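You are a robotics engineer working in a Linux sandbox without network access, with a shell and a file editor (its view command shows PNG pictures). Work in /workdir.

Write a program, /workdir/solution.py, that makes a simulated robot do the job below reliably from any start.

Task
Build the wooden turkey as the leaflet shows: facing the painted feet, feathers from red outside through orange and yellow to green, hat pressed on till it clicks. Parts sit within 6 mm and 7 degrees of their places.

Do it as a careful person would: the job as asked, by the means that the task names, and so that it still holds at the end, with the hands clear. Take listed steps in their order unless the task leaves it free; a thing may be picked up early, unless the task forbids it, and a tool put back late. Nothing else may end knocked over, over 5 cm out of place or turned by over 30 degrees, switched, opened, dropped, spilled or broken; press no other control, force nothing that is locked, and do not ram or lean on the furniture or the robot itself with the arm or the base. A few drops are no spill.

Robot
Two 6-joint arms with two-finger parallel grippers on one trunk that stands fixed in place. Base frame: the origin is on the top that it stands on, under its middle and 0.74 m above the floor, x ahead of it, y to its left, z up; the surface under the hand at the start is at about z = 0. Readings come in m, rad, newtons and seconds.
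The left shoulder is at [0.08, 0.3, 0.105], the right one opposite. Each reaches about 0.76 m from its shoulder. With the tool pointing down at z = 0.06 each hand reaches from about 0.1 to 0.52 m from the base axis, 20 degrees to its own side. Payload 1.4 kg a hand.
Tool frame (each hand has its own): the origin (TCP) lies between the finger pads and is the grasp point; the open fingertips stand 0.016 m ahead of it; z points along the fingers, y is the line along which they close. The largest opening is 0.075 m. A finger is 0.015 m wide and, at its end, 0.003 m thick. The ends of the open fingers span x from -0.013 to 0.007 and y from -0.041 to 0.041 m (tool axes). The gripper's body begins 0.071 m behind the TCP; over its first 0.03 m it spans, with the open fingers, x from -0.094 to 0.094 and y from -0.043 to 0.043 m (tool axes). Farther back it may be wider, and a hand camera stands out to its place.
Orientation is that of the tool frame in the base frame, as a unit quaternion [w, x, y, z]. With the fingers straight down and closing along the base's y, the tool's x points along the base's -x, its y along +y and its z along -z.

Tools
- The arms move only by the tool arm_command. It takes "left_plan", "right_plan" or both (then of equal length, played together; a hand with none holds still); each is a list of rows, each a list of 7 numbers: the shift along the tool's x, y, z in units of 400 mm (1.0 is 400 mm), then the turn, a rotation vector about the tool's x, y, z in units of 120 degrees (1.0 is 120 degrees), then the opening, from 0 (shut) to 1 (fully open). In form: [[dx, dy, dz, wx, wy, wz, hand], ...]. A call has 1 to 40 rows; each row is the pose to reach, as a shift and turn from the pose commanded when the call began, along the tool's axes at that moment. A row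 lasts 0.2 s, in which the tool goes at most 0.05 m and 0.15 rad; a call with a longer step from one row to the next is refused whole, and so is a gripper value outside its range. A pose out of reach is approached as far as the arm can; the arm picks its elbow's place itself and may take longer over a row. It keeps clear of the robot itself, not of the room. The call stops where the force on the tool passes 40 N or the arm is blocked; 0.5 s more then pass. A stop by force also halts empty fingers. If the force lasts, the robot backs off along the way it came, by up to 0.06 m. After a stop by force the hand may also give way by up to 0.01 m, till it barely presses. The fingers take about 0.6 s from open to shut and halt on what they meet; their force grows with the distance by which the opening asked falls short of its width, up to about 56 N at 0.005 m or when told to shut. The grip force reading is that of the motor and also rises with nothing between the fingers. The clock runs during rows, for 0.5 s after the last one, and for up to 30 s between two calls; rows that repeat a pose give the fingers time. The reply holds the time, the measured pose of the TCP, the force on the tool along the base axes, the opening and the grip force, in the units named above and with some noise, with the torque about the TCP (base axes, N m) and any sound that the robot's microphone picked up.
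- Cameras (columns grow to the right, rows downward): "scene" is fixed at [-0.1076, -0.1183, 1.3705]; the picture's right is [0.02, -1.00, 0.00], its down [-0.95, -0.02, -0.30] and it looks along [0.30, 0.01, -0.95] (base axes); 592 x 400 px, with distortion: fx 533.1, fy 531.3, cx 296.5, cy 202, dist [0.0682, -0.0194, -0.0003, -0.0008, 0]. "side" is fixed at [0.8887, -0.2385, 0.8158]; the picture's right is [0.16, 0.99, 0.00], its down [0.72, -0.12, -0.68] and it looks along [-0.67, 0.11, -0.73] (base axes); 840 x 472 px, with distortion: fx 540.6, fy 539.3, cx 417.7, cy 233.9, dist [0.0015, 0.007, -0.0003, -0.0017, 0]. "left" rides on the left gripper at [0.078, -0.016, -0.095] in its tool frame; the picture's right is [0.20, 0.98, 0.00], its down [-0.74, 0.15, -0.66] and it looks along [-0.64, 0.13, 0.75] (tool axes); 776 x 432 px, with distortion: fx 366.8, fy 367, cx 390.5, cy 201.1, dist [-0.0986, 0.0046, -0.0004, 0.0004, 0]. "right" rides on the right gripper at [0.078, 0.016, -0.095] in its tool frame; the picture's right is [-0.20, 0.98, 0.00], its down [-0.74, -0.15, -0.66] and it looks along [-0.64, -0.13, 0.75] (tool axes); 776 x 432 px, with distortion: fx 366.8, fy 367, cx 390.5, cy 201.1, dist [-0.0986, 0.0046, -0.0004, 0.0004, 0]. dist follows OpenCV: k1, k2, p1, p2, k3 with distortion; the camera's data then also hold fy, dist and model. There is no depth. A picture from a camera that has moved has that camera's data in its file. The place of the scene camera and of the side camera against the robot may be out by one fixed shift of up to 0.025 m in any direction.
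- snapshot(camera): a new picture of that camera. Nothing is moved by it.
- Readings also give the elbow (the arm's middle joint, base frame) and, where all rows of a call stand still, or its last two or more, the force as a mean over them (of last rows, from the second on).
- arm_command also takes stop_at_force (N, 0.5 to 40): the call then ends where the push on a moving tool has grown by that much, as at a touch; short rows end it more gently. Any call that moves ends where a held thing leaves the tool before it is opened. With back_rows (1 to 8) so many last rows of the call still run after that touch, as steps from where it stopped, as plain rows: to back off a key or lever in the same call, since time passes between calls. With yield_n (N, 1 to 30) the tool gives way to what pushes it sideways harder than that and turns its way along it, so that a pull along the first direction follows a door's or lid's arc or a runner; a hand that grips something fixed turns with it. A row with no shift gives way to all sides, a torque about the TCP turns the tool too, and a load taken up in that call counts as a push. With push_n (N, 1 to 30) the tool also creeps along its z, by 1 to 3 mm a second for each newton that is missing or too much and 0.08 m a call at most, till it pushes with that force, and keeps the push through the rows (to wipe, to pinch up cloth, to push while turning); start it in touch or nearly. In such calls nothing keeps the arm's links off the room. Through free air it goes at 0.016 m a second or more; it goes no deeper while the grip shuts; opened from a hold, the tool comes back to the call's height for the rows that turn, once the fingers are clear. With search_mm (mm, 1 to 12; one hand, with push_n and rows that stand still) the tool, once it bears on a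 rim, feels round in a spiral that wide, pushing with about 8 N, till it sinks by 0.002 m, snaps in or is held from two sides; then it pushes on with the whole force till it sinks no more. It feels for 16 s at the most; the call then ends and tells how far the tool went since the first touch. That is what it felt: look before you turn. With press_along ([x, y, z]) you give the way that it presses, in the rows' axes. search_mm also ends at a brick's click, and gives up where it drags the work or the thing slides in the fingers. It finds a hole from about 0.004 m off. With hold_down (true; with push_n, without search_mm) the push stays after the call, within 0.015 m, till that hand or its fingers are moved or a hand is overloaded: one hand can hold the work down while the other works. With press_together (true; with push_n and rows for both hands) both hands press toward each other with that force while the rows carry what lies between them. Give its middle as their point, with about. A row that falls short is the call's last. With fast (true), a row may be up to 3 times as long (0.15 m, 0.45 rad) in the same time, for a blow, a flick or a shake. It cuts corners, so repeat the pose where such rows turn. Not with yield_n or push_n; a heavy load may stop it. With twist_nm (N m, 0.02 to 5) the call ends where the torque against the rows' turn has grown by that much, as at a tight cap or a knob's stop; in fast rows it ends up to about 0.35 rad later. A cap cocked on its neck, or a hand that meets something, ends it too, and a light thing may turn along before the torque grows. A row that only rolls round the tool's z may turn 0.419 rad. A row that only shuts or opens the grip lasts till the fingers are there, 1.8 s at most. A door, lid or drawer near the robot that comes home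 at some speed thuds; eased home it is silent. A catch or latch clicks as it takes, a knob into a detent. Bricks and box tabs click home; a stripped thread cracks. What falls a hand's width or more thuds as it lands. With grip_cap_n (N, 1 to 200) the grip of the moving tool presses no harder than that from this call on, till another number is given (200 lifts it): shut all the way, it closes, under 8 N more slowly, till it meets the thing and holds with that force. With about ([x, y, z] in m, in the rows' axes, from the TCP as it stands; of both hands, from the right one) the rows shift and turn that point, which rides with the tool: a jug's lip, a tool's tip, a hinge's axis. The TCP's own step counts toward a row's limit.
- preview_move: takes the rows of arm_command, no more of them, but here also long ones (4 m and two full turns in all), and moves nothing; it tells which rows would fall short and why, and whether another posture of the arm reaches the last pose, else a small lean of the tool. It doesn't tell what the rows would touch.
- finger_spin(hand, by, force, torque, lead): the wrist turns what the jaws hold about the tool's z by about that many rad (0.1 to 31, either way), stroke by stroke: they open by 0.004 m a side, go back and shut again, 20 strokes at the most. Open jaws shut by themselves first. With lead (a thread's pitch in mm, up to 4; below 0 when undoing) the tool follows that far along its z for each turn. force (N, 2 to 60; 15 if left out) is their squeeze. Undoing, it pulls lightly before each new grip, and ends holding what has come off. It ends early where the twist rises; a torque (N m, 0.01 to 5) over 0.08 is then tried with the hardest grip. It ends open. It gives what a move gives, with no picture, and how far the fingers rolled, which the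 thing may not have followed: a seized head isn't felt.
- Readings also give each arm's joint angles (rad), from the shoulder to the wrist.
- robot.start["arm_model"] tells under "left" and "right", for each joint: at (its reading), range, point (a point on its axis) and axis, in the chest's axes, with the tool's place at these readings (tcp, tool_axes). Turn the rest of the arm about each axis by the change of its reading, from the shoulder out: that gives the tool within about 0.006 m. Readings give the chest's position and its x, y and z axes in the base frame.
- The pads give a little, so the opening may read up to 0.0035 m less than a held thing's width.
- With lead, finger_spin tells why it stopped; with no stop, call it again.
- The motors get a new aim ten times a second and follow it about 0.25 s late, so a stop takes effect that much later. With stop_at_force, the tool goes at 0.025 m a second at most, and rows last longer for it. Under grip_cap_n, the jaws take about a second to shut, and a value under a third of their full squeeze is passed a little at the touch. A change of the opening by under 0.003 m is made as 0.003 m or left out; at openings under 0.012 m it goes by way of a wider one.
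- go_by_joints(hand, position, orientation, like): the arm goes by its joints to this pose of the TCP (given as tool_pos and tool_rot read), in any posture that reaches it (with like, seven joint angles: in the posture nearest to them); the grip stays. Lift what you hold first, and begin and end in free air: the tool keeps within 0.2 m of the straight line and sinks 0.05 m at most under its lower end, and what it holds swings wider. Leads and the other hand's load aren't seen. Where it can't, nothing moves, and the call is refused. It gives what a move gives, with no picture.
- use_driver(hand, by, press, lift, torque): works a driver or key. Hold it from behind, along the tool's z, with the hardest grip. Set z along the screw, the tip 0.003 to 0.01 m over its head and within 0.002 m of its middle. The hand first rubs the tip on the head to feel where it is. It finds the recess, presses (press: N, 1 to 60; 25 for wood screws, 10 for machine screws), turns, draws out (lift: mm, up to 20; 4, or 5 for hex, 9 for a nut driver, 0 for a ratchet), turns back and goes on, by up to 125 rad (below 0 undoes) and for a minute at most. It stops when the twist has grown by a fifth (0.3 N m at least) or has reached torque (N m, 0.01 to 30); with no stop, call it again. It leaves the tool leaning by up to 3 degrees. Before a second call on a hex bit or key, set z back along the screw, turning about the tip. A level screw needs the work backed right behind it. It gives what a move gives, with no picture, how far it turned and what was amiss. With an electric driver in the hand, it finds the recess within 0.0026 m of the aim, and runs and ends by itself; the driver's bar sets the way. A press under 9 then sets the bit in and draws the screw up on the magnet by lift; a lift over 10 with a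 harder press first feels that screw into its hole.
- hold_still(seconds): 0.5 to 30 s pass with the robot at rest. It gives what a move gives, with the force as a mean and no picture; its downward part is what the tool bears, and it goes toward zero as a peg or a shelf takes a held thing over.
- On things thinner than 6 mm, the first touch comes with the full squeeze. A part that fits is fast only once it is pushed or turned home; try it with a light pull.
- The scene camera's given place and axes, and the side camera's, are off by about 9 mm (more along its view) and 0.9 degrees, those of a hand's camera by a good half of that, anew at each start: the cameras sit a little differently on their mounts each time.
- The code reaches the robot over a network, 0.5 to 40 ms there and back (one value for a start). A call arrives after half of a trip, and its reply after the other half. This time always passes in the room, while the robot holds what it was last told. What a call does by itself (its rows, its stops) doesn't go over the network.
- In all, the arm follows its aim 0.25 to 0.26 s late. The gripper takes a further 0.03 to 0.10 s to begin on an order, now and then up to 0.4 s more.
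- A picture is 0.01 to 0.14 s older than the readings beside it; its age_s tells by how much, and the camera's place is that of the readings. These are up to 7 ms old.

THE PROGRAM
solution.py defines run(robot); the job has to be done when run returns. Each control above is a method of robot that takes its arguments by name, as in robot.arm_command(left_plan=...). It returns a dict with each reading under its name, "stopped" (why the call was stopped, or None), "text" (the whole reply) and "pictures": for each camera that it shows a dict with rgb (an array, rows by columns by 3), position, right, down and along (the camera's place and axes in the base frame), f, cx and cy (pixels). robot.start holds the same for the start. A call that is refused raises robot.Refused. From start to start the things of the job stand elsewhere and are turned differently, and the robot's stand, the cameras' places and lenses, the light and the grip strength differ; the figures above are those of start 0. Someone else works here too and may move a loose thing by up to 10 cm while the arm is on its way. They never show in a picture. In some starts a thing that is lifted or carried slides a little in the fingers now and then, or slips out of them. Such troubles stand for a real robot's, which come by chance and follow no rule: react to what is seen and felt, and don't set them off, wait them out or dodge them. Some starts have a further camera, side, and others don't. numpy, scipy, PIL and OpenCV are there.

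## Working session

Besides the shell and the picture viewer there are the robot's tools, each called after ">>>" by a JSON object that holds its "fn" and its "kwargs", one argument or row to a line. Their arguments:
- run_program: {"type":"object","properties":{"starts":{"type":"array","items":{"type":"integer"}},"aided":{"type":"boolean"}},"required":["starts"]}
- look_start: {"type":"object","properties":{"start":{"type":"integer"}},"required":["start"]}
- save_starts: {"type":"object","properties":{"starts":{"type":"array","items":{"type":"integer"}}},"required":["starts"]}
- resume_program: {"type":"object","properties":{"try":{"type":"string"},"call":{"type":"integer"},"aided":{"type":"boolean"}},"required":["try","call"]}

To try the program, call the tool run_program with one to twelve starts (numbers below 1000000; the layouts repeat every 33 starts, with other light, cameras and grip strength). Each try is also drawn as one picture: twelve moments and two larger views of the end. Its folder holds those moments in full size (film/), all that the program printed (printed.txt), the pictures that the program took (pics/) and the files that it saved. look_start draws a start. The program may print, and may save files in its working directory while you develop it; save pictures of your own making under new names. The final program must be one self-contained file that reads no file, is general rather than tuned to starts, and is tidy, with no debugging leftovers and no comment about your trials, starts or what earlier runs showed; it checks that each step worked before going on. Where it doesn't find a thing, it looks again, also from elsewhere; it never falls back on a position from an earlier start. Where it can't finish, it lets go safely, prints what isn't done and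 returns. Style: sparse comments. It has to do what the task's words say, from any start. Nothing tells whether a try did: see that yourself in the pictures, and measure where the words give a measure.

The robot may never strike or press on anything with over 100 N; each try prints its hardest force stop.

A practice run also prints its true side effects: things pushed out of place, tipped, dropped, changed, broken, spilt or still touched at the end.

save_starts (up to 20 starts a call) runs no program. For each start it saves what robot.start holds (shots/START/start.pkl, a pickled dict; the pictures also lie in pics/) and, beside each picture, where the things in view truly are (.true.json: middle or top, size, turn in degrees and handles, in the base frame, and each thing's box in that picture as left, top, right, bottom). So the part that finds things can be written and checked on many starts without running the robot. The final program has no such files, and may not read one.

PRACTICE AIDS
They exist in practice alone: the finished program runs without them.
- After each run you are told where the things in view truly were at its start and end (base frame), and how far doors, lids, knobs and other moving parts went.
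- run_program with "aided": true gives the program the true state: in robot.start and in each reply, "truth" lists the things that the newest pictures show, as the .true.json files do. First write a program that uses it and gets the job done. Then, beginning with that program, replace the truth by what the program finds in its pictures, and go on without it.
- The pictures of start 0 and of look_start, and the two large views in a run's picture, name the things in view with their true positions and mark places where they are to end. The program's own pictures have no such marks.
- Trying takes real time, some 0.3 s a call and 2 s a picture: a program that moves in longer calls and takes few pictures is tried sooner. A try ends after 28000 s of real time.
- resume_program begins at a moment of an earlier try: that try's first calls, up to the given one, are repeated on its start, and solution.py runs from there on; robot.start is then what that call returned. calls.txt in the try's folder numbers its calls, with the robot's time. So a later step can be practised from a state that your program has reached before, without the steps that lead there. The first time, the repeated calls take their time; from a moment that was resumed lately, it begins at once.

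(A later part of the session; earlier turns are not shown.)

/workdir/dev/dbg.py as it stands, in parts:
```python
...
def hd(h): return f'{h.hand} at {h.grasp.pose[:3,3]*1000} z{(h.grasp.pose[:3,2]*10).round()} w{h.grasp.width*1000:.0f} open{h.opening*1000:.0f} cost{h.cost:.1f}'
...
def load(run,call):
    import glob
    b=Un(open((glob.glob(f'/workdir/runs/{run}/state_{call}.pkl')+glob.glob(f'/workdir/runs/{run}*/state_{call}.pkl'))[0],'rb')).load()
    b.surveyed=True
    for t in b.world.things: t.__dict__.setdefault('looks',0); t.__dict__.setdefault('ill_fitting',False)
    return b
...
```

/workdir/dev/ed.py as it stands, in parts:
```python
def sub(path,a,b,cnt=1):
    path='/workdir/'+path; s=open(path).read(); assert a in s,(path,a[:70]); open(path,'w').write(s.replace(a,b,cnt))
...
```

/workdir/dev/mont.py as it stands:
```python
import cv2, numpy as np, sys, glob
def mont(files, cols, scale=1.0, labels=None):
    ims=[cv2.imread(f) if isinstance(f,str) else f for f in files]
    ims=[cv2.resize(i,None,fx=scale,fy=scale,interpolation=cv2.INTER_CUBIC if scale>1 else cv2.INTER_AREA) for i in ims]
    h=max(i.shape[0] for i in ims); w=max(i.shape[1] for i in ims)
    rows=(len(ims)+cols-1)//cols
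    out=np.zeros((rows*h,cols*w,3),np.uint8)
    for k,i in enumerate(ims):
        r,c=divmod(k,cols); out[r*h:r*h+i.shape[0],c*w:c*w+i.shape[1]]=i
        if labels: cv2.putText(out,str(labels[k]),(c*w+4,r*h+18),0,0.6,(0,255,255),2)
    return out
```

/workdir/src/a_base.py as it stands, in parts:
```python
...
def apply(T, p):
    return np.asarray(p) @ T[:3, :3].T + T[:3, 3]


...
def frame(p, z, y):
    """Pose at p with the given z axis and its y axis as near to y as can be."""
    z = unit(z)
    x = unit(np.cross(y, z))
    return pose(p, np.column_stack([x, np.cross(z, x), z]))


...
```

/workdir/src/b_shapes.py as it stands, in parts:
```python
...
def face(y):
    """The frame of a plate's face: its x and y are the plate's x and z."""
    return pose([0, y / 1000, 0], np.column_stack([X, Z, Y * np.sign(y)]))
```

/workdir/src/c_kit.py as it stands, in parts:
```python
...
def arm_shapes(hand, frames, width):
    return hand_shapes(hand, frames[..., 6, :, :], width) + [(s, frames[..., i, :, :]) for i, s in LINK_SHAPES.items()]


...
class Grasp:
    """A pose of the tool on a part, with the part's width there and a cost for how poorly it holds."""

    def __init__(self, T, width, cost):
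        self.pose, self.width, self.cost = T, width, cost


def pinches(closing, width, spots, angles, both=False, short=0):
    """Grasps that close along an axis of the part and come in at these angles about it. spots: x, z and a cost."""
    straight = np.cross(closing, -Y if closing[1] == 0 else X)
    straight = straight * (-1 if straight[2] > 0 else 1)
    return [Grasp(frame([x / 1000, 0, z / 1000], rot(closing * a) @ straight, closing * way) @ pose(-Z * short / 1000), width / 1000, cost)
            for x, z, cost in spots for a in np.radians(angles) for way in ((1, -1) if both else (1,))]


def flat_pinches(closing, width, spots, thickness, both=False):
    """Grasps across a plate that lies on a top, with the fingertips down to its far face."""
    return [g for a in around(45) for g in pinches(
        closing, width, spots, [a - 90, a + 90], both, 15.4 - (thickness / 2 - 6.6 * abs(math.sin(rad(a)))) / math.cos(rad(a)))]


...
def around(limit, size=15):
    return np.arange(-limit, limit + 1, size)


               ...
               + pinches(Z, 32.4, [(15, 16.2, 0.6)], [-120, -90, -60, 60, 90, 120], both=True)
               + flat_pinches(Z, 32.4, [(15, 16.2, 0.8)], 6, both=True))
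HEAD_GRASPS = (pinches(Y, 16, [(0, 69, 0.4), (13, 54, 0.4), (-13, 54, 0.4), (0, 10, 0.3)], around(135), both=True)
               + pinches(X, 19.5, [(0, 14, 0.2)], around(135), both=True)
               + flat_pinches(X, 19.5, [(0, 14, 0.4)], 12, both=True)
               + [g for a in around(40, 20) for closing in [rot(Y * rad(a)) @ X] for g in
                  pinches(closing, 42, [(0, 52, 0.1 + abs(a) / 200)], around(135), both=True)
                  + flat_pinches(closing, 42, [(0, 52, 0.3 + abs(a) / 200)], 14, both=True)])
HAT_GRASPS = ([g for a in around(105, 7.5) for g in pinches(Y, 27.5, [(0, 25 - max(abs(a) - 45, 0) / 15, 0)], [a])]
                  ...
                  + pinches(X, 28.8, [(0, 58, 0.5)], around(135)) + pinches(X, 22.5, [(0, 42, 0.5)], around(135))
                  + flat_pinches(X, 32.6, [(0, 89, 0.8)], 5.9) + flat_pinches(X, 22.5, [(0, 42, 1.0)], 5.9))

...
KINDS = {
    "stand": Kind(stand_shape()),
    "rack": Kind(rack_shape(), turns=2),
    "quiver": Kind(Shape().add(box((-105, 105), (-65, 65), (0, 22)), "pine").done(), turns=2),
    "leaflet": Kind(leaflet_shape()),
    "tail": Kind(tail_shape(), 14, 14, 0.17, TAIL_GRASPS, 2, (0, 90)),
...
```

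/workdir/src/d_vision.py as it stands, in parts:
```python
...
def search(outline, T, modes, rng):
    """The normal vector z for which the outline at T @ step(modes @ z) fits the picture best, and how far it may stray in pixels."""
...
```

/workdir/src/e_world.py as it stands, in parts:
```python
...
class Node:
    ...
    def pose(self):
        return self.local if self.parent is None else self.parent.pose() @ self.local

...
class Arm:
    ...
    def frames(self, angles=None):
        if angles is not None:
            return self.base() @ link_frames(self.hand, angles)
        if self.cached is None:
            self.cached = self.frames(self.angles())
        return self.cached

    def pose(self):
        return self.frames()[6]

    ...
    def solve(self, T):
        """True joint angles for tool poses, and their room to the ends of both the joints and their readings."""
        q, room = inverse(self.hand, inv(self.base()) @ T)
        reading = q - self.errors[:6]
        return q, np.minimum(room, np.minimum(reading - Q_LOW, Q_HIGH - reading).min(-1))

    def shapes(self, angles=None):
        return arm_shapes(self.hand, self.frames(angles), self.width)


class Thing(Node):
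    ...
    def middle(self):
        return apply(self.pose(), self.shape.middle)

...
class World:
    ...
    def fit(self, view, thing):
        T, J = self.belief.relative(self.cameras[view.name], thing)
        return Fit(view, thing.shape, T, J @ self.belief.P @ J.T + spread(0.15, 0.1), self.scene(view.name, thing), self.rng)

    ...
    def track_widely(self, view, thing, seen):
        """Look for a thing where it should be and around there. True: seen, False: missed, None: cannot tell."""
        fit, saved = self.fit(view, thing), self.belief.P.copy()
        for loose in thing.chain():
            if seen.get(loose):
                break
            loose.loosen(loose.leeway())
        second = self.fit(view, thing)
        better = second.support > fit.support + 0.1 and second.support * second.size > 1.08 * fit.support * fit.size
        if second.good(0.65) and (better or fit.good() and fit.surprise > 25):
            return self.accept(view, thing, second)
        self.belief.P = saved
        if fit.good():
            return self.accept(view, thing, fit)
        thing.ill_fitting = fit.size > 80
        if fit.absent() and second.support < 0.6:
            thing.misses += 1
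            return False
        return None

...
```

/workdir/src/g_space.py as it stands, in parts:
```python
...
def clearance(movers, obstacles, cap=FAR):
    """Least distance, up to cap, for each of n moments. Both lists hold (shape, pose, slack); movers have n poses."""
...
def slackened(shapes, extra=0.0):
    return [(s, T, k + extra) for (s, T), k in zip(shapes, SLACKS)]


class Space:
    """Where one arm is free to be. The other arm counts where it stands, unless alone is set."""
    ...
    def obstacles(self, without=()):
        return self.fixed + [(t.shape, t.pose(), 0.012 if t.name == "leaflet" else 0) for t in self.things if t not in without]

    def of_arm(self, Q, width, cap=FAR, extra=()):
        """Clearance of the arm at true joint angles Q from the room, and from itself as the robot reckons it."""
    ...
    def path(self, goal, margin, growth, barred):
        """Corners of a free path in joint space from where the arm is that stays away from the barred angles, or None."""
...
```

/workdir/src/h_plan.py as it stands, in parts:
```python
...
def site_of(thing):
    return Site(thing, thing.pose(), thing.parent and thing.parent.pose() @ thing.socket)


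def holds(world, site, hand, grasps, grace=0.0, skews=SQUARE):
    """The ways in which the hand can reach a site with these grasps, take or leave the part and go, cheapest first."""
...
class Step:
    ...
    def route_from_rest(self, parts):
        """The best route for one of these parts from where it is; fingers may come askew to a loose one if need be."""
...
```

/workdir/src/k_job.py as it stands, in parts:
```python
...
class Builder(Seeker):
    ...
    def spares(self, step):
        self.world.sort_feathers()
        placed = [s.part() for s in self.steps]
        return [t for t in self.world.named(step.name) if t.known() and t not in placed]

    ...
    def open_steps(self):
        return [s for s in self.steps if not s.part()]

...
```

View /tmp/m.jpg

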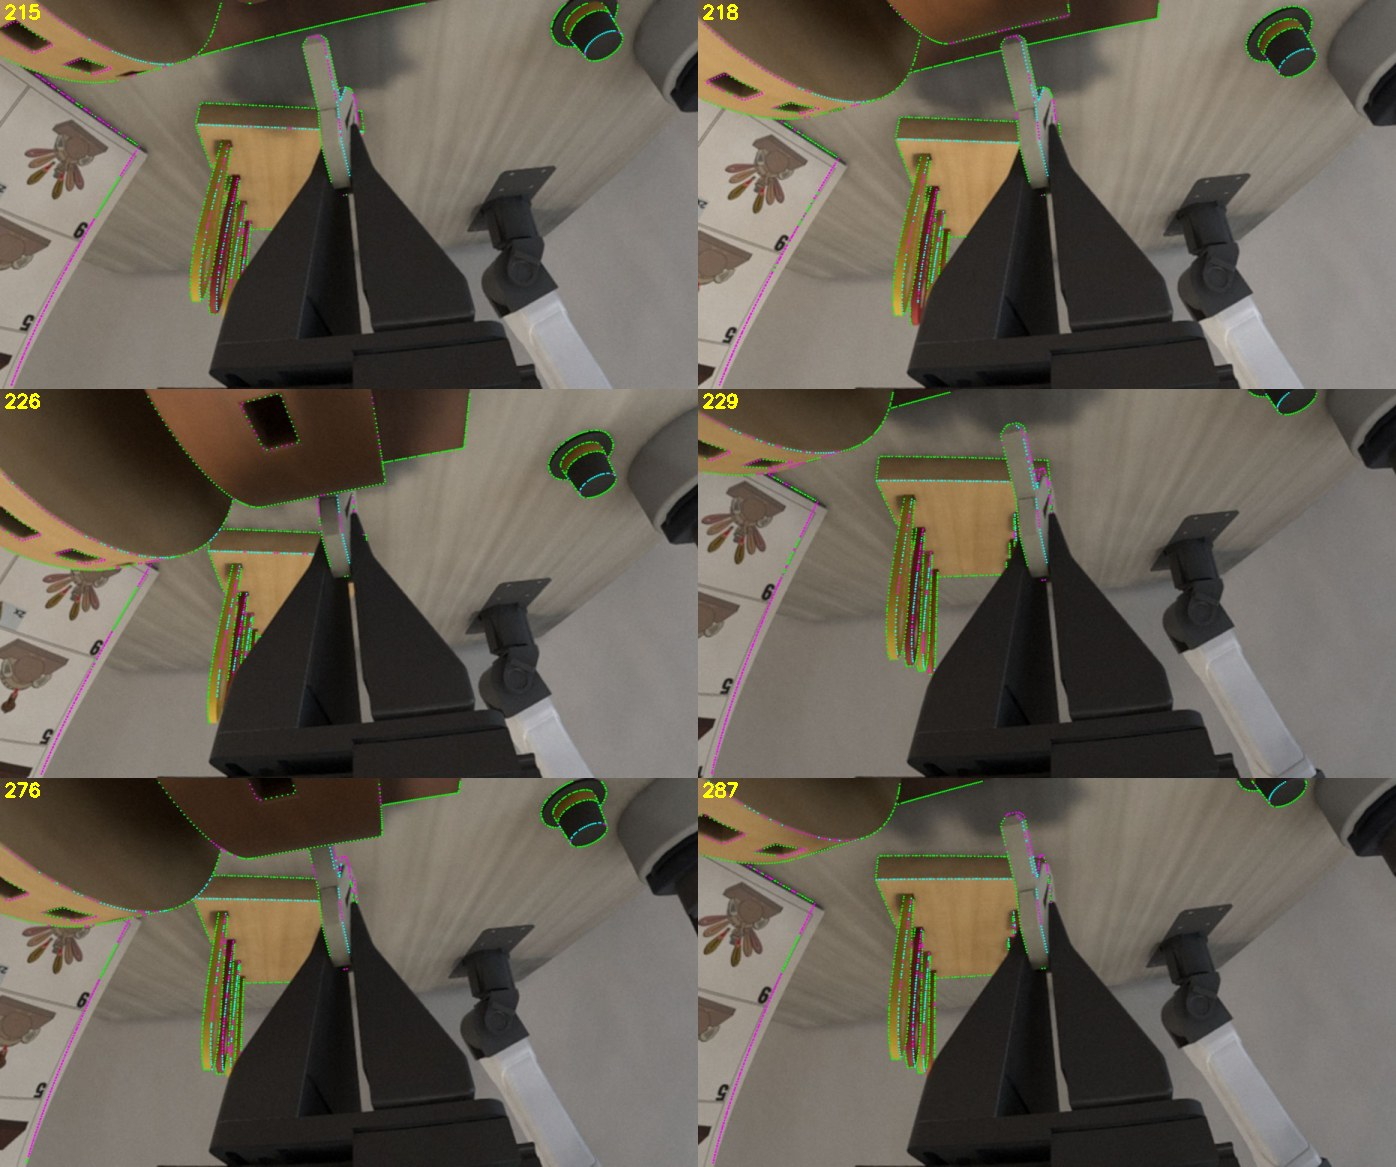

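```bash
cd /workdir; W=190 dev/L 035_start22 | grep -v "fingers [lr]" | grep -B8 -A6 "left the tool" | head -60
```

```text
 > confirm call 932 []
 > confirm call 932 []
 > confirm call 932 []
 > confirm call 932 []
 > pick call 932 orange [287.6 161.5  25. ] right at [  0.  -12.6  54.6] z[ 0.  7. -7.] w22 open30 cost3.8 [  0.3 604.1   0.3   0.1]
  look 939 right  [5 seen]
  look 942 right  [5 seen]
  look 945 right  [4 seen]
  REPLY 947 stopped in row 3 (right hand): the held thing left the tool; the commanded pose is now the measured one | stopped in row 3 (right hand): the held thing left the tool; the command
!!! MISHAP call 947 the right arm was stopped: stopped in row 3 (right hand): the held thing left the tool; the commanded pose is now the measured one
 > recover call 947 []
=== step 9 orange call 952 t=1382.1 real 1767
 > confirm call 952 []
 > confirm call 952 []
 > confirm call 952 []
 > confirm call 952 []
 > pick call 952 orange [287.3 161.6  25.1] right at [  0.  -12.6  54.6] z[ 0.  7. -7.] w22 open30 cost4.5 [  2.5 990.8   1.1   0.4]
  SHIFT 955 orange on table [10.1 -3.2  0.2] 10deg
  look 955 right orange+(8/7,197,s1,x3)(8/7,197,s1,x3)(94/94,202,s18,x5) [5 seen]
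  look 958 right  [5 seen]
  look 961 right  [5 seen]
  look 964 right  [5 seen]
  REPLY 966 stopped in row 3 (right hand): the held thing left the tool; the commanded pose is now the measured one | stopped in row 3 (right hand): the held thing left the tool; the command
!!! MISHAP call 966 the right arm was stopped: stopped in row 3 (right hand): the held thing left the tool; the commanded pose is now the measured one
 > recover call 966 []
=== step 9 orange call 971 t=1395.1 real 1780
 > confirm call 971 []
 > confirm call 971 []
 > confirm call 971 []
 > confirm call 971 []
```

```bash
cd /workdir; grep -h "left the tool\|slipped out" runs/*/log.txt | wc -l; grep "left the tool\|slipped out\|DROPPING" runs/03[0-5]*/log.txt | cut -c1-130 | head -50
```

```text
20
runs/035_start18/log.txt:  DROPPING wing call 110 at [ 276.1 -403.4   74.4]
runs/035_start18/log.txt:!!! MISHAP call 116 the wing has slipped out of the fingers
runs/035_start18/log.txt:  DROPPING wing call 237 at [ 365.1 -342.8  103.2]
runs/035_start18/log.txt:!!! MISHAP call 243 the wing has slipped out of the fingers
runs/035_start18/log.txt:  DROPPING head call 340 at [ 536.6 -406.1  259.8]
runs/035_start18/log.txt:!!! MISHAP call 346 the head has slipped out of the fingers
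runs/035_start18/log.txt:  DROPPING red call 598 at [405.6 133.7 225.4]
runs/035_start18/log.txt:!!! MISHAP call 604 the red has slipped out of the fingers
runs/035_start18/log.txt:  DROPPING orange call 721 at [363.4 123.7 160.9]
runs/035_start18/log.txt:!!! MISHAP call 727 the orange has slipped out of the fingers
runs/035_start20/log.txt:  DROPPING body call 79 at [ 192.3 -405.2  139.7]
runs/035_start20/log.txt:!!! MISHAP call 85 the body has slipped out of the fingers
runs/035_start21/log.txt:  DROPPING red call 774 at [416.5  43.9 380.6]
runs/035_start21/log.txt:!!! MISHAP call 780 the red has slipped out of the fingers
runs/035_start21/log.txt:  DROPPING orange call 844 at [279.2  97.2 131.3]
runs/035_start21/log.txt:!!! MISHAP call 850 the orange has slipped out of the fingers
runs/035_start22/log.txt:  DROPPING hat call 433 at [ 209.1 -138.7  143.9]
runs/035_start22/log.txt:!!! MISHAP call 439 the hat has slipped out of the fingers
runs/035_start22/log.txt:  DROPPING orange call 870 at [332.1 231.8 243.8]
runs/035_start22/log.txt:!!! MISHAP call 876 the orange has slipped out of the fingers
runs/035_start22/log.txt:  REPLY 947 stopped in row 3 (right hand): the held thing left the tool; the commanded pose is now the me
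runs/035_start22/log.txt:!!! MISHAP call 947 the right arm was stopped: stopped in row 3 (right hand): the held thing left the too
runs/035_start22/log.txt:  REPLY 966 stopped in row 3 (right hand): the held thing left the tool; the commanded pose is now the me
runs/035_start22/log.txt:!!! MISHAP call 966 the right arm was stopped: stopped in row 3 (right hand): the held thing left the too
runs/035_start23/log.txt:  DROPPING wing call 116 at [ 317.  -294.4  190.1]
runs/035_start23/log.txt:!!! MISHAP call 122 the wing has slipped out of the fingers
runs/035_start23/log.txt:  DROPPING hat call 375 at [ 270.9 -341.7  127.7]
runs/035_start23/log.txt:!!! MISHAP call 381 the hat has slipped out of the fingers
runs/035_start23/log.txt:  DROPPING red call 450 at [251.6 -27.3 188.7]
runs/035_start23/log.txt:!!! MISHAP call 456 the red has slipped out of the fingers
runs/035_start23/log.txt:  DROPPING orange call 776 at [344.4 187.6 127.5]
runs/035_start23/log.txt:!!! MISHAP call 782 the orange has slipped out of the fingers
runs/035_start23/log.txt:  DROPPING green call 1008 at [279.8  75.6 155. ]
runs/035_start23/log.txt:!!! MISHAP call 1014 the green has slipped out of the fingers
runs/035_start24/log.txt:  DROPPING body call 81 at [ 166.6 -509.6  160.3]
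runs/035_start24/log.txt:!!! MISHAP call 87 the body has slipped out of the fingers
```

```bash
cd /workdir; grep "SHIFT.*in hand" runs/*/log.txt | cut -c1-120; echo; grep -l "MISHAP" runs/03[0-4]*/log.txt | wc -l; grep "MISHAP" runs/0[23]*/log.txt | grep -v "^runs/035" | sed 's/call [0-9]*//' | cut -c1-130 | sort | uniq -c | sort -k2 | tail -45
```

```text
runs/035_start18/log.txt:  SHIFT 801 orange in hand [ 2.1 -0.1  3.6] 5deg
runs/035_start21/log.txt:  SHIFT 226 wing in hand [ 5.5 -0.4 -0.3] 10deg
runs/035_start22/log.txt:  SHIFT 45 tail in hand [ 2.2 -0.1  5.4] 0deg
runs/035_start22/log.txt:  SHIFT 82 body in hand [ 1.3 -0.1 11.2] 3deg
runs/035_start23/log.txt:  SHIFT 813 orange in hand [ 4.6 -0.3  0.6] 1deg
runs/035_start23/log.txt:  SHIFT 890 yellow in hand [-3.8 -0.7  3.3] 2deg
runs/035_start23/log.txt:  SHIFT 893 yellow in hand [ 3.8  0.4 -4.1] 2deg
runs/035_start23/log.txt:  SHIFT 1040 green in hand [6.7 0.6 1.1] 3deg

14
      1 runs/024_start0/log.txt:!!! MISHAP  the wing is not where it was
      1 runs/025_start0/log.txt:!!! MISHAP  the right arm cannot follow the way planned
      1 runs/026_start0/log.txt:!!! MISHAP  the left arm cannot follow the way planned
     11 runs/028_start0/log.txt:!!! MISHAP  no free way for the right arm
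      1 runs/028_start0/log.txt:!!! MISHAP  the wing or its place has shifted
      3 runs/028_start1/log.txt:!!! MISHAP  no free way for the left arm
      2 runs/028_start1/log.txt:!!! MISHAP  the stand is not found
      1 runs/028_start1/log.txt:!!! MISHAP  the tail is not as it was thought to be
      1 runs/028_start1/log.txt:!!! MISHAP  the tail is not found
      1 runs/028_start1/log.txt:!!! MISHAP  the wing or its place has shifted
      1 runs/028_start1/log.txt:!!! MISHAP  the yellow or its place has shifted
      3 runs/032_start1/log.txt:!!! MISHAP  the left arm is held up
      2 runs/032_start1/log.txt:!!! MISHAP  the right arm is held up
     11 runs/032_start2/log.txt:!!! MISHAP  the hat is not as it was thought to be
      1 runs/032_start2/log.txt:!!! MISHAP  the left arm is held up
      1 runs/032_start3/log.txt:!!! MISHAP  the fingers shut to 38 mm on the orange
      1 runs/032_start3/log.txt:!!! MISHAP  the fingers shut to 41 mm on the orange
      8 runs/032_start3/log.txt:!!! MISHAP  the left arm is held up
      1 runs/032_start3/log.txt:!!! MISHAP  the left arm was stopped: stopped in row 16 (left hand): the arm was blocked (forearm on somet
      3 runs/032_start3/log.txt:!!! MISHAP  the orange is not as it was thought to be
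      1 runs/032_start3/log.txt:!!! MISHAP  the yellow sticks in the quiver
     11 runs/032_start4/log.txt:!!! MISHAP  the left arm is held up
     24 runs/032_start5/log.txt:!!! MISHAP  the left arm is held up
      1 runs/032_start5/log.txt:!!! MISHAP  the orange does not go home
      4 runs/032_start6/log.txt:!!! MISHAP  no free way for the right arm
      1 runs/032_start6/log.txt:!!! MISHAP  the fingers shut to 0 mm on the hat
      1 runs/032_start6/log.txt:!!! MISHAP  the fingers shut to 42 mm on the hat
      4 runs/032_start6/log.txt:!!! MISHAP  the hat is not as it was thought to be
      1 runs/032_start6/log.txt:!!! MISHAP  the right arm cannot follow the way planned
      1 runs/032_start6/log.txt:!!! MISHAP  the wing does not go in
      2 runs/034_start10/log.txt:!!! MISHAP  the wing is not as it was thought to be
     11 runs/034_start11/log.txt:!!! MISHAP  no free way for the left arm
      1 runs/034_start12/log.txt:!!! MISHAP  the head is not found
      3 runs/034_start14/log.txt:!!! MISHAP  the head is not as it was thought to be
      2 runs/034_start14/log.txt:!!! MISHAP  the head is not found
      1 runs/034_start15/log.txt:!!! MISHAP  a pose is out of the right arm's reach
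      1 runs/034_start15/log.txt:!!! MISHAP  the head or its place has shifted
      1 runs/034_start15/log.txt:!!! MISHAP in recover  a pose is out of the right arm's reach
      1 runs/034_start16/log.txt:!!! MISHAP  a pose is out of the left arm's reach
      1 runs/034_start16/log.txt:!!! MISHAP in recover  a pose is out of the left arm's reach
      1 runs/034_start17/log.txt:!!! MISHAP  the body or its place has shifted
      3 runs/034_start17/log.txt:!!! MISHAP  the right arm cannot follow the way planned
      1 runs/034_start9/log.txt:!!! MISHAP  the wing is not as it was thought to be
```

```bash
cd /workdir; cat > dev/slides.py <<'EOF'
import re,glob,sys
for f in sorted(glob.glob('/workdir/runs/0[234]*/log.txt')):
    if f.split('/')[3]<(sys.argv[1] if len(sys.argv)>1 else '028'): continue
    cur=None; ph=None; out=[]; n=0
    for l in open(f):
        m=re.match(r'=== step (\d+) (\w+)',l)
        if m: cur=m[2]; k=m[1]
        m=re.match(r' > (\w+)',l)
        if m and m[1] in('pick','seat','hand_over','let_go','recover'): ph=m[1]; first=True; n+=m[1]=='let_go'
        m=re.match(r'  look (\d+)',l)
        if m and ph in('seat','hand_over'):
            g=re.search(cur+r'[+?-]\((\d+)/\d+,(\d+)[^)]*\)\([^)]*\)\((\d+)/\d+,(\d+)',l)
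            if g and int(g[3])-int(g[1])>=20 and int(g[3])>70: out.append(f"{cur}{k}@{m[1]}{ph[0]}{'F' if first else ''}:{g[1]}>{g[3]}")
            first=False
    print(f.split('/')[3],n,' '.join(out))
EOF
python3 dev/slides.py
```

```text
028_start0 12 wing3@221h:76>98
028_start1 10 
029_start1 0 
029_start2 0 
029_start3 0 
029_start5 0 
030_start1 0 
031_start1 0 
032_start1 13 
032_start2 5 
032_start3 13 
032_start4 2 
032_start5 13 head4@242h:76>97
032_start6 5 wing2@125sF:53>96 head4@523s:36>71
033_start6 3 
034_start10 13 wing2@153h:58>78
034_start11 1 body1@93h:61>93
034_start12 13 wing2@158h:55>75
034_start13 13 tail0@45sF:59>86 yellow10@572sF:44>88
034_start14 4 
034_start15 13 wing3@224h:71>93 yellow10@714s:27>96
034_start16 13 head4@243h:76>96 yellow11@793s:24>98 yellow11@843s:32>98
034_start17 13 wing3@205h:3>79
034_start8 13 
034_start9 13 
035_start18 13 head4@380h:62>86 head4@383h:26>99
035_start20 1 
035_start21 13 
035_start22 13 tail0@45sF:40>90 body1@82sF:29>87
035_start23 13 
035_start24 1 
```

```bash
cd /workdir; W=170 dev/L 035_start20 | grep -v "fingers [lr]" | sed -n '/DROPPING/,$p' | head -24; W=170 dev/L 035_start24 | grep -v "fingers [lr]" | sed -n '/DROPPING/,$p' | head -32; ls runs/035_start20/*.pkl runs/035_start24/*.pkl | xargs -n1 basename | tr '\n' ' '
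```

```text
  DROPPING body call 79 at [ 192.3 -405.2  139.7]
!!! MISHAP call 85 the body has slipped out of the fingers
 > recover call 85 []
 > overview call 85 
  look 88 scene  [15 seen]
  FOUND body in scene at [ 265.2 -399.    43.9] z [ 1.  -0.1  0. ] in None was None
  look 89 side body?(46/45,119,s0,x1)(47/45,119,s0,x1)(52/50,118,s3,x1) [15 seen]
 > confirm call 89 []
=== step 1 body call 89 t=99.7 real 124
 > confirm call 89 ['body']
  look 92 right body-(43/42,162,s1,x23)(27/27,163,s1,x2)(46/46,160,s10,x2) [3 seen]
  FOUND body in right at [ 266.1 -399.9   38.4] z [ 1. -0. -0.] in None was [ 264.5 -399.2   43.9]
 > confirm call 92 ['body']
  look 95 right  [4 seen]
 > confirm call 95 ['body']
  look 98 right  [4 seen]
 > confirm call 98 []
 > confirm call 98 ['body', 'stand']
  look 101 right  [3 seen]
!!! MISHAP call 101 no way is found to set in the body
 > recover call 101 []
=== step 1 body call 101 t=116.4 real 143
 > confirm call 101 []
 > confirm call 101 []
  DROPPING body call 81 at [ 166.6 -509.6  160.3]
  REPLY 83 None | heard: thud
!!! MISHAP call 87 the body has slipped out of the fingers
 > recover call 87 []
 > overview call 87 
  look 90 scene wing?(11/0,28,s0,x0)(11/0,28,s0,x0)(21/0,28,s1,x1) [14 seen]
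  look 91 side wing-(16/2,44,s0,x0)(16/2,44,s0,x0)(25/11,44,s1,x3) orange?(100/100,10,s0,x0)(100/100,10,s0,x0)(100/100,10,s1,x0) [7 seen]
 > confirm call 91 []
=== step 1 body call 91 t=105.5 real 120
 > hunt call 91 ['body']
 > overview call 91 
  look 92 scene wing?(21/0,28,s0,x0)(21/0,28,s0,x0)(25/0,28,s1,x1) [14 seen]
  look 93 side wing-(18/5,44,s0,x0)(18/5,44,s0,x0)(29/9,45,s1,x3) orange?(100/100,10,s0,x0)(100/100,10,s0,x0)(100/100,10,s1,x0) [7 seen]
  look 96 right rack+(59/53,118,s2,x2)(59/52,117,s0,x0)(61/52,117,s7,x0) [3 seen]
  look 99 right stand+(53/53,108,s2,x1)(82/82,108,s3,x1)(77/76,108,s12,x1) wing?(41/37,25,s1,x2)(44/39,24,s0,x0)(46/43,26,s4,x0) [2 seen]
  look 102 right  [5 seen]
  look 105 right rack-(24/13,55,s2,x2)(23/12,55,s3,x1)(26/12,55,s13,x0) [0 seen]
  look 110 left  [3 seen]
  FOUND wing in left at [ 223.4 -413.6   28.1] z [ 0.2 -0.5 -0.8] in None was None
  look 115 right rack?(57/57,122,s2,x2)(57/56,122,s1,x2)(58/57,122,s12,x0) [1 seen]
  look 118 right  [4 seen]
  look 121 right  [4 seen]
  look 124 right  [2 seen]
  look 127 right wing-(2/2,50,s9,x0)(2/2,50,s9,x0)(2/2,48,s11,x0) [4 seen]
  look 130 right  [7 seen]
  look 133 right  [5 seen]
  look 136 right  [3 seen]
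  look 141 left  [7 seen]
  look 144 left  [7 seen]
  look 147 left  [2 seen]
  look 154 right  [2 seen]
  look 161 left red?(95/95,11,s1,x0)(95/95,11,s1,x0)(92/92,11,s1,x0) [2 seen]
rec.pkl state_101.pkl state_101r.pkl state_104.pkl state_104r.pkl state_110.pkl state_110r.pkl state_113.pkl state_113r.pkl state_118.pkl state_118r.pkl state_124.pkl state_124r.pkl state_127.pkl state_127r.pkl state_130.pkl state_130r.pkl state_133.pkl state_133r.pkl state_136r.pkl state_138.pkl state_22.pkl state_59.pkl state_85r.pkl state_89.pkl rec.pkl state_164r.pkl state_173.pkl state_22.pkl state_220r.pkl state_228.pkl state_299r.pkl state_303.pkl state_376r.pkl state_380.pkl state_61.pkl state_87r.pkl state_91.pkl 
```

```bash
cd /workdir; python3 - <<'EOF'
import sys,glob; sys.path.insert(0,'dev')
from mont import *
fs=[glob.glob(f'runs/035_start{s}/v{c:04d}_*.jpg')[0] for s,c in ((20,95),(20,98),(24,96),(24,99),(24,102),(24,115))]
cv2.imwrite('/tmp/m.jpg',mont(fs,2,0.55,['20/95','20/98','24/96','24/99','24/102','24/115']),[1,88])
EOF
```

```text
(no output)
```

View /tmp/m.jpg

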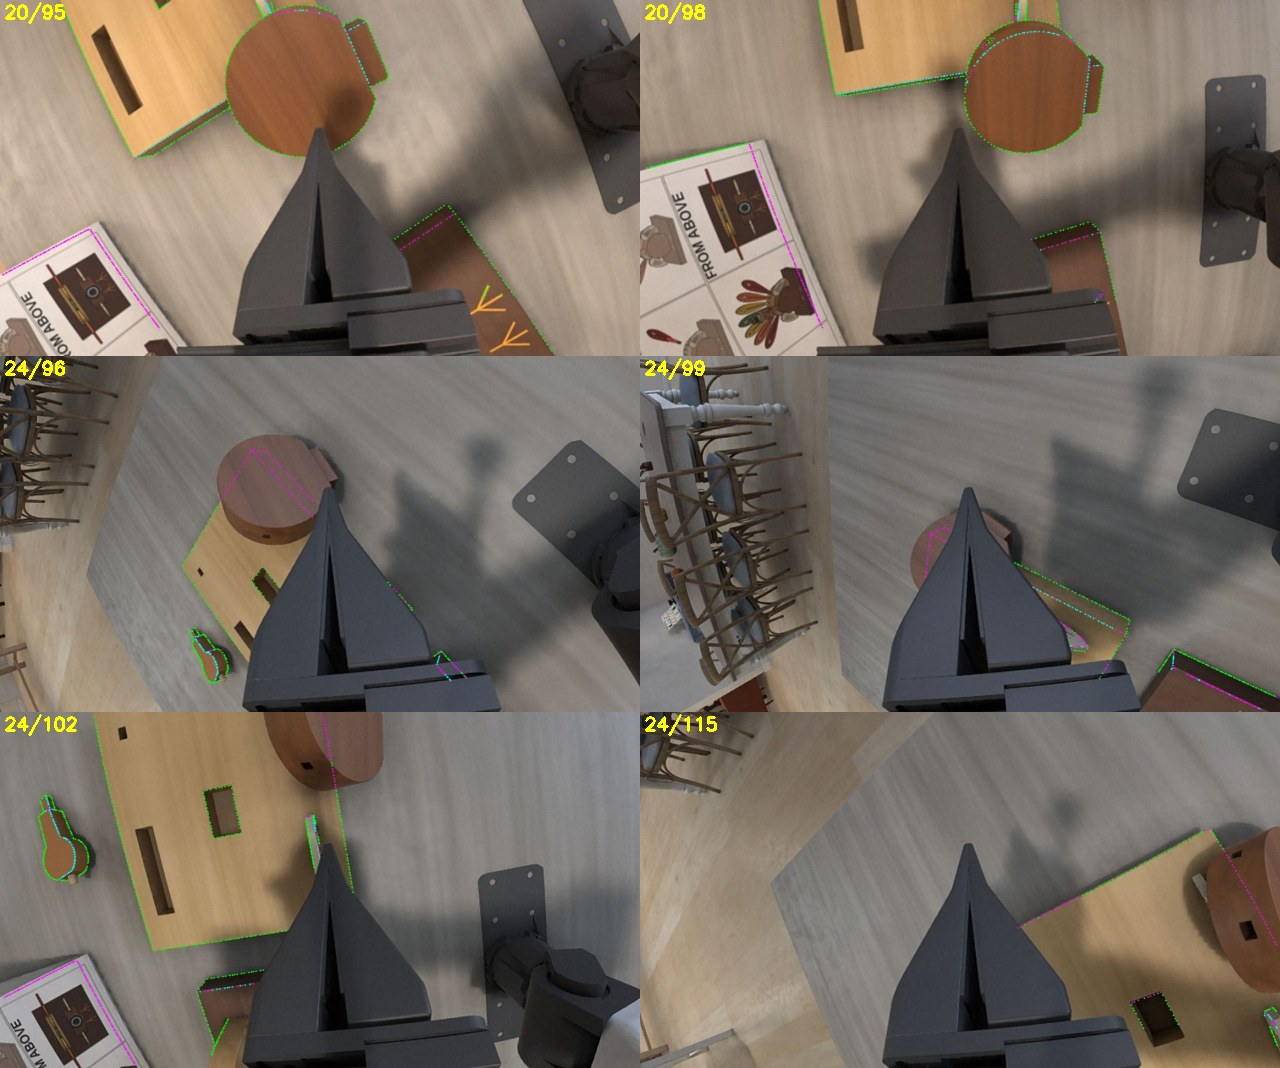

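```bash
cd /workdir; cat > dev/k9.py <<'EOF'
import os,sys; os.environ['OMP_NUM_THREADS']='1'; os.chdir('/tmp'); sys.path.insert(0,'/workdir/dev')
from dbg import *
run,call,name=sys.argv[1:4]
b=load(run,call); W=b.world
step=next(s for s in b.open_steps() if s.name==name)
for t in b.spares(step):
    print(t.name,t.middle()*1000,'parent',getattr(t.parent,'name',None)); print((t.pose()[:3,:3]*100).round())
    if t.parent: continue
    print('low',apply(t.pose(),t.shape.corners)[:,2].min()*1000)
    for hand in HANDS:
        for grace,sk in ((0,SQUARE),(0,ASKEW),(0.002,ASKEW)):
            hs=holds(W,site_of(t),hand,t.kind.grasps,grace,sk); print(hand,grace,len(sk),len(hs),[hd(h) for h in hs[:2]])
    if len(sys.argv)>4:
      for hand in HANDS:
        sp=Space(W,hand,alone=True,ignore=[t]); arm=W.arms[hand]
        for g in t.kind.grasps:
            for tu in t.kind.turns:
                T=t.pose()@tu@g.pose; q,r=arm.solve(T)
                if r>-0.1 and T[2,2]<-0.3:
                    sh=slackened(arm.shapes(q[None])[:0]+arm_shapes(hand,arm.frames(q[None]),g.width))
                    print(hand,g.pose[:3,3]*1000,'w',g.width*1000,'z',T[:3,2],'room%.2f'%r,np.array([clearance([m],sp.obstacles())[0] for m in sh])*1000,sp.of_arm(q[None],g.width)*1000)
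t0=time.time(); p=step.route_from_rest(b.spares(step)); print(p and (p.cost,hd(p.first),len(p.meetings)),time.time()-t0)
EOF
python3 dev/k9.py 035_start20 101 body v | head -40
```

```text
body [ 266.3 -400.1   38.4] parent None
[[ -2.  -4. 100.]
 [-90. -44.  -4.]
 [ 44. -90.  -3.]]
low 0.14667545242937063
left 0 1 0 []
left 0 7 0 []
left 0.002 7 0 []
right 0 1 0 []
right 0 7 0 []
right 0.002 7 0 []
right [ 5.8  0.  43.6] w 36.0 z [ 0.3  0.9 -0.4] room-0.00 [ -2.8  30.   -6.5  30.   -7.6  30.   -9.3  12.   30.   30.  -18.9] [-6.5]
right [-9.7  0.  39.4] w 36.0 z [ 0.3  0.9 -0.4] room-0.07 [ -1.6  30.   -2.7  30.   -5.3  30.   -6.7  19.5  30.   30.  -12.9] [-5.3]
right [-6.  0. 42.] w 36.0 z [ 0.   0.9 -0.4] room-0.09 [ 30.    3.6  30.   -6.4  30.   -6.9  -8.5   7.3  30.   30.  -20.4] [-6.4]
right [-5.8  0.  43.6] w 36.0 z [ 0.3  0.9 -0.4] room0.06 [30.   2.3 30.  -6.3 30.  -7.2 -8.2  4.5 30.  30.  -4.7] [-6.3]
right [ 9.7  0.  39.4] w 36.0 z [ 0.3  0.9 -0.4] room0.00 [30.  -1.3 30.  -1.4 30.  -0.2 -2.2 11.9 30.  30.  -7.6] [-7.6]
right [25.1  0.  35.3] w 36.0 z [ 0.3  0.9 -0.4] room-0.06 [30.   0.1 30.   1.8 30.   3.2  5.7 24.4 30.  30.   0.3] [0.1]
None 0.5055801868438721
```

```bash
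cd /workdir; W=200 dev/L 035_start23 | grep -v "fingers [lr]" | sed -n '/DROPPING wing/,$p' | grep -v "confirm call [0-9]* \[\]" | head -34; W=200 dev/L 035_start21 | grep -v "fingers [lr]" | sed -n '/DROPPING red/,$p' | grep -v "confirm call [0-9]* \[\]" | head -12
```

```text
  DROPPING wing call 116 at [ 317.  -294.4  190.1]
  REPLY 118 None | heard: thud, thud
!!! MISHAP call 122 the wing has slipped out of the fingers
 > recover call 122 []
 > overview call 122 
  look 125 scene  [14 seen]
  look 126 side  [15 seen]
  FOUND wing in side at [ 460.  -342.5    3. ] z [-1.  -0.2  0. ] in None was None
=== step 2 wing call 126 t=145.1 real 194
 > confirm call 126 ['wing']
  look 129 right  [6 seen]
 > confirm call 129 ['wing']
  look 134 right  [6 seen]
 > pick call 134 wing [ 280.2 -569.7   32. ] right at [ 4.  0. 21.] z[  3.   0. -10.] w6 open36 cost0.4 
  look 139 right  [3 seen]
  look 142 right wing?(55/52,134,s0,x1)(55/52,134,s0,x1)(46/44,130,s4,x1) [2 seen]
  look 145 right wing?(49/42,131,s0,x1)(49/42,131,s0,x1)(46/42,127,s4,x2) [2 seen]
    shortfall call 149 1.8 F [0.0, 0.3, -1.1]
    shortfall call 149 1.8 F [0.0, 0.3, -1.1]
  look 150 right wing?(57/50,78,s1,x1)(57/50,78,s1,x1)(60/52,80,s4,x0) [2 seen]
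 > seat call 150 wing right at [ 2.9  0.  20.7] z[  3.   0. -10.] w6 open36 cost0.2
  look 155 right wing+(100/100,78,s1,x3) [12 seen]
    tip call 155 [-3.2 -0.8 16.4] rot [-0.7  2.4  1.2] sd [0.5 0.2 0.4] F [-0.3, -0.1, 0.8]
    tip call 157 [ 0.1 -0.6  1.1] rot [-0.1 -0.1 -0.1] sd [0.8 0.7 0.5] F [-0.2, 2.4, 0.3]
  look 158 right wing+(100/100,80,s1,x0) [12 seen]
    tip call 158 [-0.8  0.2  0.3] rot [ 0.1  0.1 -0. ] sd [0.4 0.2 0.4] F [-0.2, 2.4, 0.3]
    tip call 160 [-0.1 -0.5 -3.5] rot [-0.  -0.  -0.3] sd [0.5 0.5 0.4] F [-0.2, 1.1, 0.5]
    tip call 162 [-0.1 -0.2 -8. ] rot [ 0.1  0.  -0.2] sd [0.6 0.6 0.4] F [-0.5, 0.9, 0.4]
  look 166 right wing+(87/87,44,s0,x0) [11 seen]
    tip call 166 [ -0.4   0.2 -19.5] rot [ 0.1 -0.2 -0.1] sd [0.4 0.2 0.3] F [-1.1, -0.2, 0.1]
 > let_go call 166 
  look 171 right  [13 seen]
=== step 3 wing call 171 t=194.5 real 250
 > pick call 171 wing [ 458.6 -343.     3. ] right at [18.6 13.6 16.2] z[ -3. -10.   0.] w32 open40 cost4.7 
  DROPPING red call 774 at [416.5  43.9 380.6]
  REPLY 776 None | heard: thud, thud
!!! MISHAP call 780 the red has slipped out of the fingers
 > recover call 780 []
 > overview call 780 
  look 785 scene  [14 seen]
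  FOUND red in scene at [435.3  87.5   2.9] z [ 0.6  0.8 -0. ] in None was None
  look 786 side  [16 seen]
=== step 7 red call 786 t=923.5 real 1348
 > confirm call 786 ['red']
  look 789 left stand?(85/85,13,s0,x0)(85/85,13,s0,x0)(77/77,13,s12,x0) [6 seen]
 > confirm call 789 ['red']
```

```bash
cd /workdir; W=210 dev/L 035_start23 | grep -v "fingers [lr]" | sed -n '/pick call 171/,$p' | grep -v "confirm call [0-9]* \[\]" | head -32; cat dev/k7.py; cat dev/j2.py | head -20
```

```text
 > pick call 171 wing [ 458.6 -343.     3. ] right at [18.6 13.6 16.2] z[ -3. -10.   0.] w32 open40 cost4.7 
  look 176 right  [5 seen]
  look 179 right  [3 seen]
  look 182 right quiver?(91/91,11,s0,x0)(91/91,11,s0,x0)(91/91,11,s6,x0) [3 seen]
  look 185 right quiver?(91/91,11,s0,x0)(91/91,11,s0,x0)(91/91,11,s6,x0) [3 seen]
  look 188 right quiver?(91/91,11,s0,x0)(91/91,11,s0,x0)(91/91,11,s6,x0) [3 seen]
!!! MISHAP call 190 the fingers shut to 0 mm on the wing
 > recover call 190 [('wing', 1, True)]
  look 195 left yellow?(96/96,17,s4,x2)(96/96,17,s5,x1)(97/97,18,s15,x1) [0 seen]
  look 196 right  [4 seen]
=== step 3 wing call 196 t=214.0 real 272
 > pick call 196 wing [ 459.  -344.2    3.1] right at [11.4 13.6 16.2] z[  3. -10.   0.] w32 open40 cost4.6 
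  look 201 right  [6 seen]
  look 204 right  [5 seen]
  look 207 right  [5 seen]
  look 210 right  [5 seen]
!!! MISHAP call 212 the fingers shut to 0 mm on the wing
 > recover call 212 [('wing', 1, True)]
  look 217 left  [0 seen]
  SHIFT 218 wing on table [18.8 -3.6  0.2] 28deg
  look 218 right wing+(10/9,221,s2,x0)(9/8,221,s0,x0)(84/84,215,s13,x27) [6 seen]
=== step 3 wing call 218 t=232.7 real 291
 > pick call 218 wing [ 475.8 -347.3    3.2] right at [18.6 13.6 16.2] z[ -3. -10.   0.] w32 open40 cost4.7 
  look 221 right  [10 seen]
  look 224 right  [9 seen]
  look 227 right  [9 seen]
  look 232 right wing+(82/81,214,s6,x5) [9 seen]
 > hand_over call 232 wing to left at [48.  0. 14.] z[-9.  0. -5.] w6 open26 cost0.0 site [360.5  63.7 257.2]
  look 241 right wing+(78/78,215,s1,x1)(78/78,215,s1,x1)(77/77,215,s6,x1) [8 seen]
  look 242 left wing+(88/83,139,s1,x5) [13 seen]
  look 245 right wing+(92/91,136,s0,x1) [8 seen]
  look 246 left wing+(92/88,159,s1,x3) [13 seen]
import os,sys; os.chdir('/tmp'); sys.path.insert(0,'/workdir/dev')
from dbg import *
run,state,call,name=sys.argv[1:5]
b=load(run,state); w=b.world; v=w.view_of(*picture(run,int(call)))
t=w.named(name)[0]; print(t.middle()*1000,t.pose()[:3,2],t.found)
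f=Finder(w,v); t.found=False
for s,T,h in f.guesses(t,t.kind.rests)[:3]: print(f'{s:.2f}',apply(T,t.shape.middle)*1000,T[:3,2],h and h.name)
t.found=True; w.last={}
t0=time.time(); print(f.find(t,0.75),re.findall(r'\((\d+)/',w.last.get(t,'')),t.middle()*1000,t.pose()[:3,2]*10,t.pose()[2,0],f'{time.time()-t0:.1f}s')
cv2.imwrite('/tmp/m.jpg',overlay(w,v,1.5))
import sys,glob,os,pickle; sys.path.insert(0,'/workdir/src')
from a_base import *
np.set_printoptions(precision=1,suppress=True,linewidth=250)
run,hand,a,b=sys.argv[1:5]
rec=pickle.load(open(glob.glob(f'/workdir/runs/{run}*/rec.pkl')[0],'rb'))['rec']
T0=None
for n,name,kw,out in rec:
    if int(a)<=n<=int(b) and name not in('preview_move','snapshot') and isinstance(out,dict):
        T=pose(out[hand+'_tool_pos'],Rotation.from_quat(np.roll(out[hand+'_tool_rot'],-1)).as_matrix())
        if T0 is None: T0=T
        print(n,name,len(kw.get(hand+'_plan',[])),'d',(T[:3,3]-T0[:3,3])*1000,'r',np.degrees(rotvec(T[:3,:3]@T0[:3,:3].T)),'F',out[hand+'_wrist_force'],'M',out[hand+'_torque'],'w',out[hand+'_gripper_width']); T0=T
```

```bash
cd /workdir; cat dev/ed.py; cp -r src /tmp/src_035; python3 - <<'EOF'
import sys; sys.path.insert(0,'dev')
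from ed import *
sub('src/e_world.py',"better = second.support > fit.support + 0.1 and second.support * second.size > 1.08 * fit.support * fit.size",
    "better = second.support > fit.support + 0.1 and second.support * second.size > 1.08 * fit.support * fit.size + 4")
sub('src/c_kit.py','''    """A pose of the tool on a part, with the part's width there and a cost for how poorly it holds."""

    def __init__(self, T, width, cost):
        self.pose, self.width, self.cost = T, width, cost
''','''    """A pose of the tool on a part, with the part's width there and a cost for how poorly it holds."""

    def __init__(self, T, width, cost, shallow=False):
        self.pose, self.width, self.cost, self.shallow = T, width, cost, shallow
''')
sub('src/c_kit.py','''    return [Grasp(frame([x / 1000, 0, z / 1000], rot(closing * a) @ straight, closing * way) @ pose(-Z * short / 1000), width / 1000, cost)
''','''    return [Grasp(frame([x / 1000, 0, z / 1000], rot(closing * a) @ straight, closing * way) @ pose(-Z * short / 1000), width / 1000, cost, short > 8)
''')
sub('src/c_kit.py','''    """Grasps across a plate that lies on a top, with the fingertips down to its far face."""
    return [g for a in around(45) for g in pinches(
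        closing, width, spots, [a - 90, a + 90], both, 15.4 - (thickness / 2 - 6.6 * abs(math.sin(rad(a)))) / math.cos(rad(a)))]
''','''    """Grasps across a plate that lies on a top, with the fingertips nearly down to its far face."""
    return [g for a in around(45) for g in pinches(
        closing, width, [(x, z, cost + abs(a) / 60) for x, z, cost in spots], [a - 90, a + 90], both,
        15.4 - (thickness / 2 - 1.9 - 6.6 * abs(math.sin(rad(a)))) / math.cos(rad(a)))]
''')
sub('src/c_kit.py',"flat_pinches(Z, 32.4, [(15, 16.2, 0.8)], 6, both=True))","flat_pinches(Z, 32.4, [(15, 16.2, 0.8)], 6, both=True) + flat_pinches(X, 9, [(0, -12, 1.0)], 6, both=True))")
sub('src/c_kit.py',"flat_pinches(X, 19.5, [(0, 14, 0.4)], 12, both=True)","flat_pinches(X, 19.5, [(0, 14, 0.3)], 15.8, both=True)")
sub('src/c_kit.py',"flat_pinches(closing, 42, [(0, 52, 0.3 + abs(a) / 200)], 14, both=True)","flat_pinches(closing, 42, [(0, 52, 0.2 + abs(a) / 200)], 17.8, both=True)")
sub('src/c_kit.py',"flat_pinches(X, 22.5, [(0, 42, 1.0)], 5.9))","flat_pinches(X, 9, [(0, -8, 1.2)], 5.9))")
EOF
python3 - <<'EOF'
import sys,os; os.chdir('/tmp'); sys.path.insert(0,'/workdir/src')
from c_kit import *
for n,k in KINDS.items(): print(n,len(k.grasps),sum(g.shallow for g in k.grasps))
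EOF
```

```text
def sub(path,a,b,cnt=1):
    path='/workdir/'+path; s=open(path).read(); assert a in s,(path,a[:70]); open(path,'w').write(s.replace(a,b,cnt))
def between(path,a,b,new):
    path='/workdir/'+path; s=open(path).read(); i=s.index(a); j=s.index(b,i+1) if b else len(s); open(path,'w').write(s[:i]+new+s[j:])
stand 0 0
rack 0 0
quiver 0 0
leaflet 0 0
tail 52 0
body 61 0
wing 276 42
head 328 126
hat 30 7
red 182 27
orange 182 27
yellow 182 27
green 182 27
```

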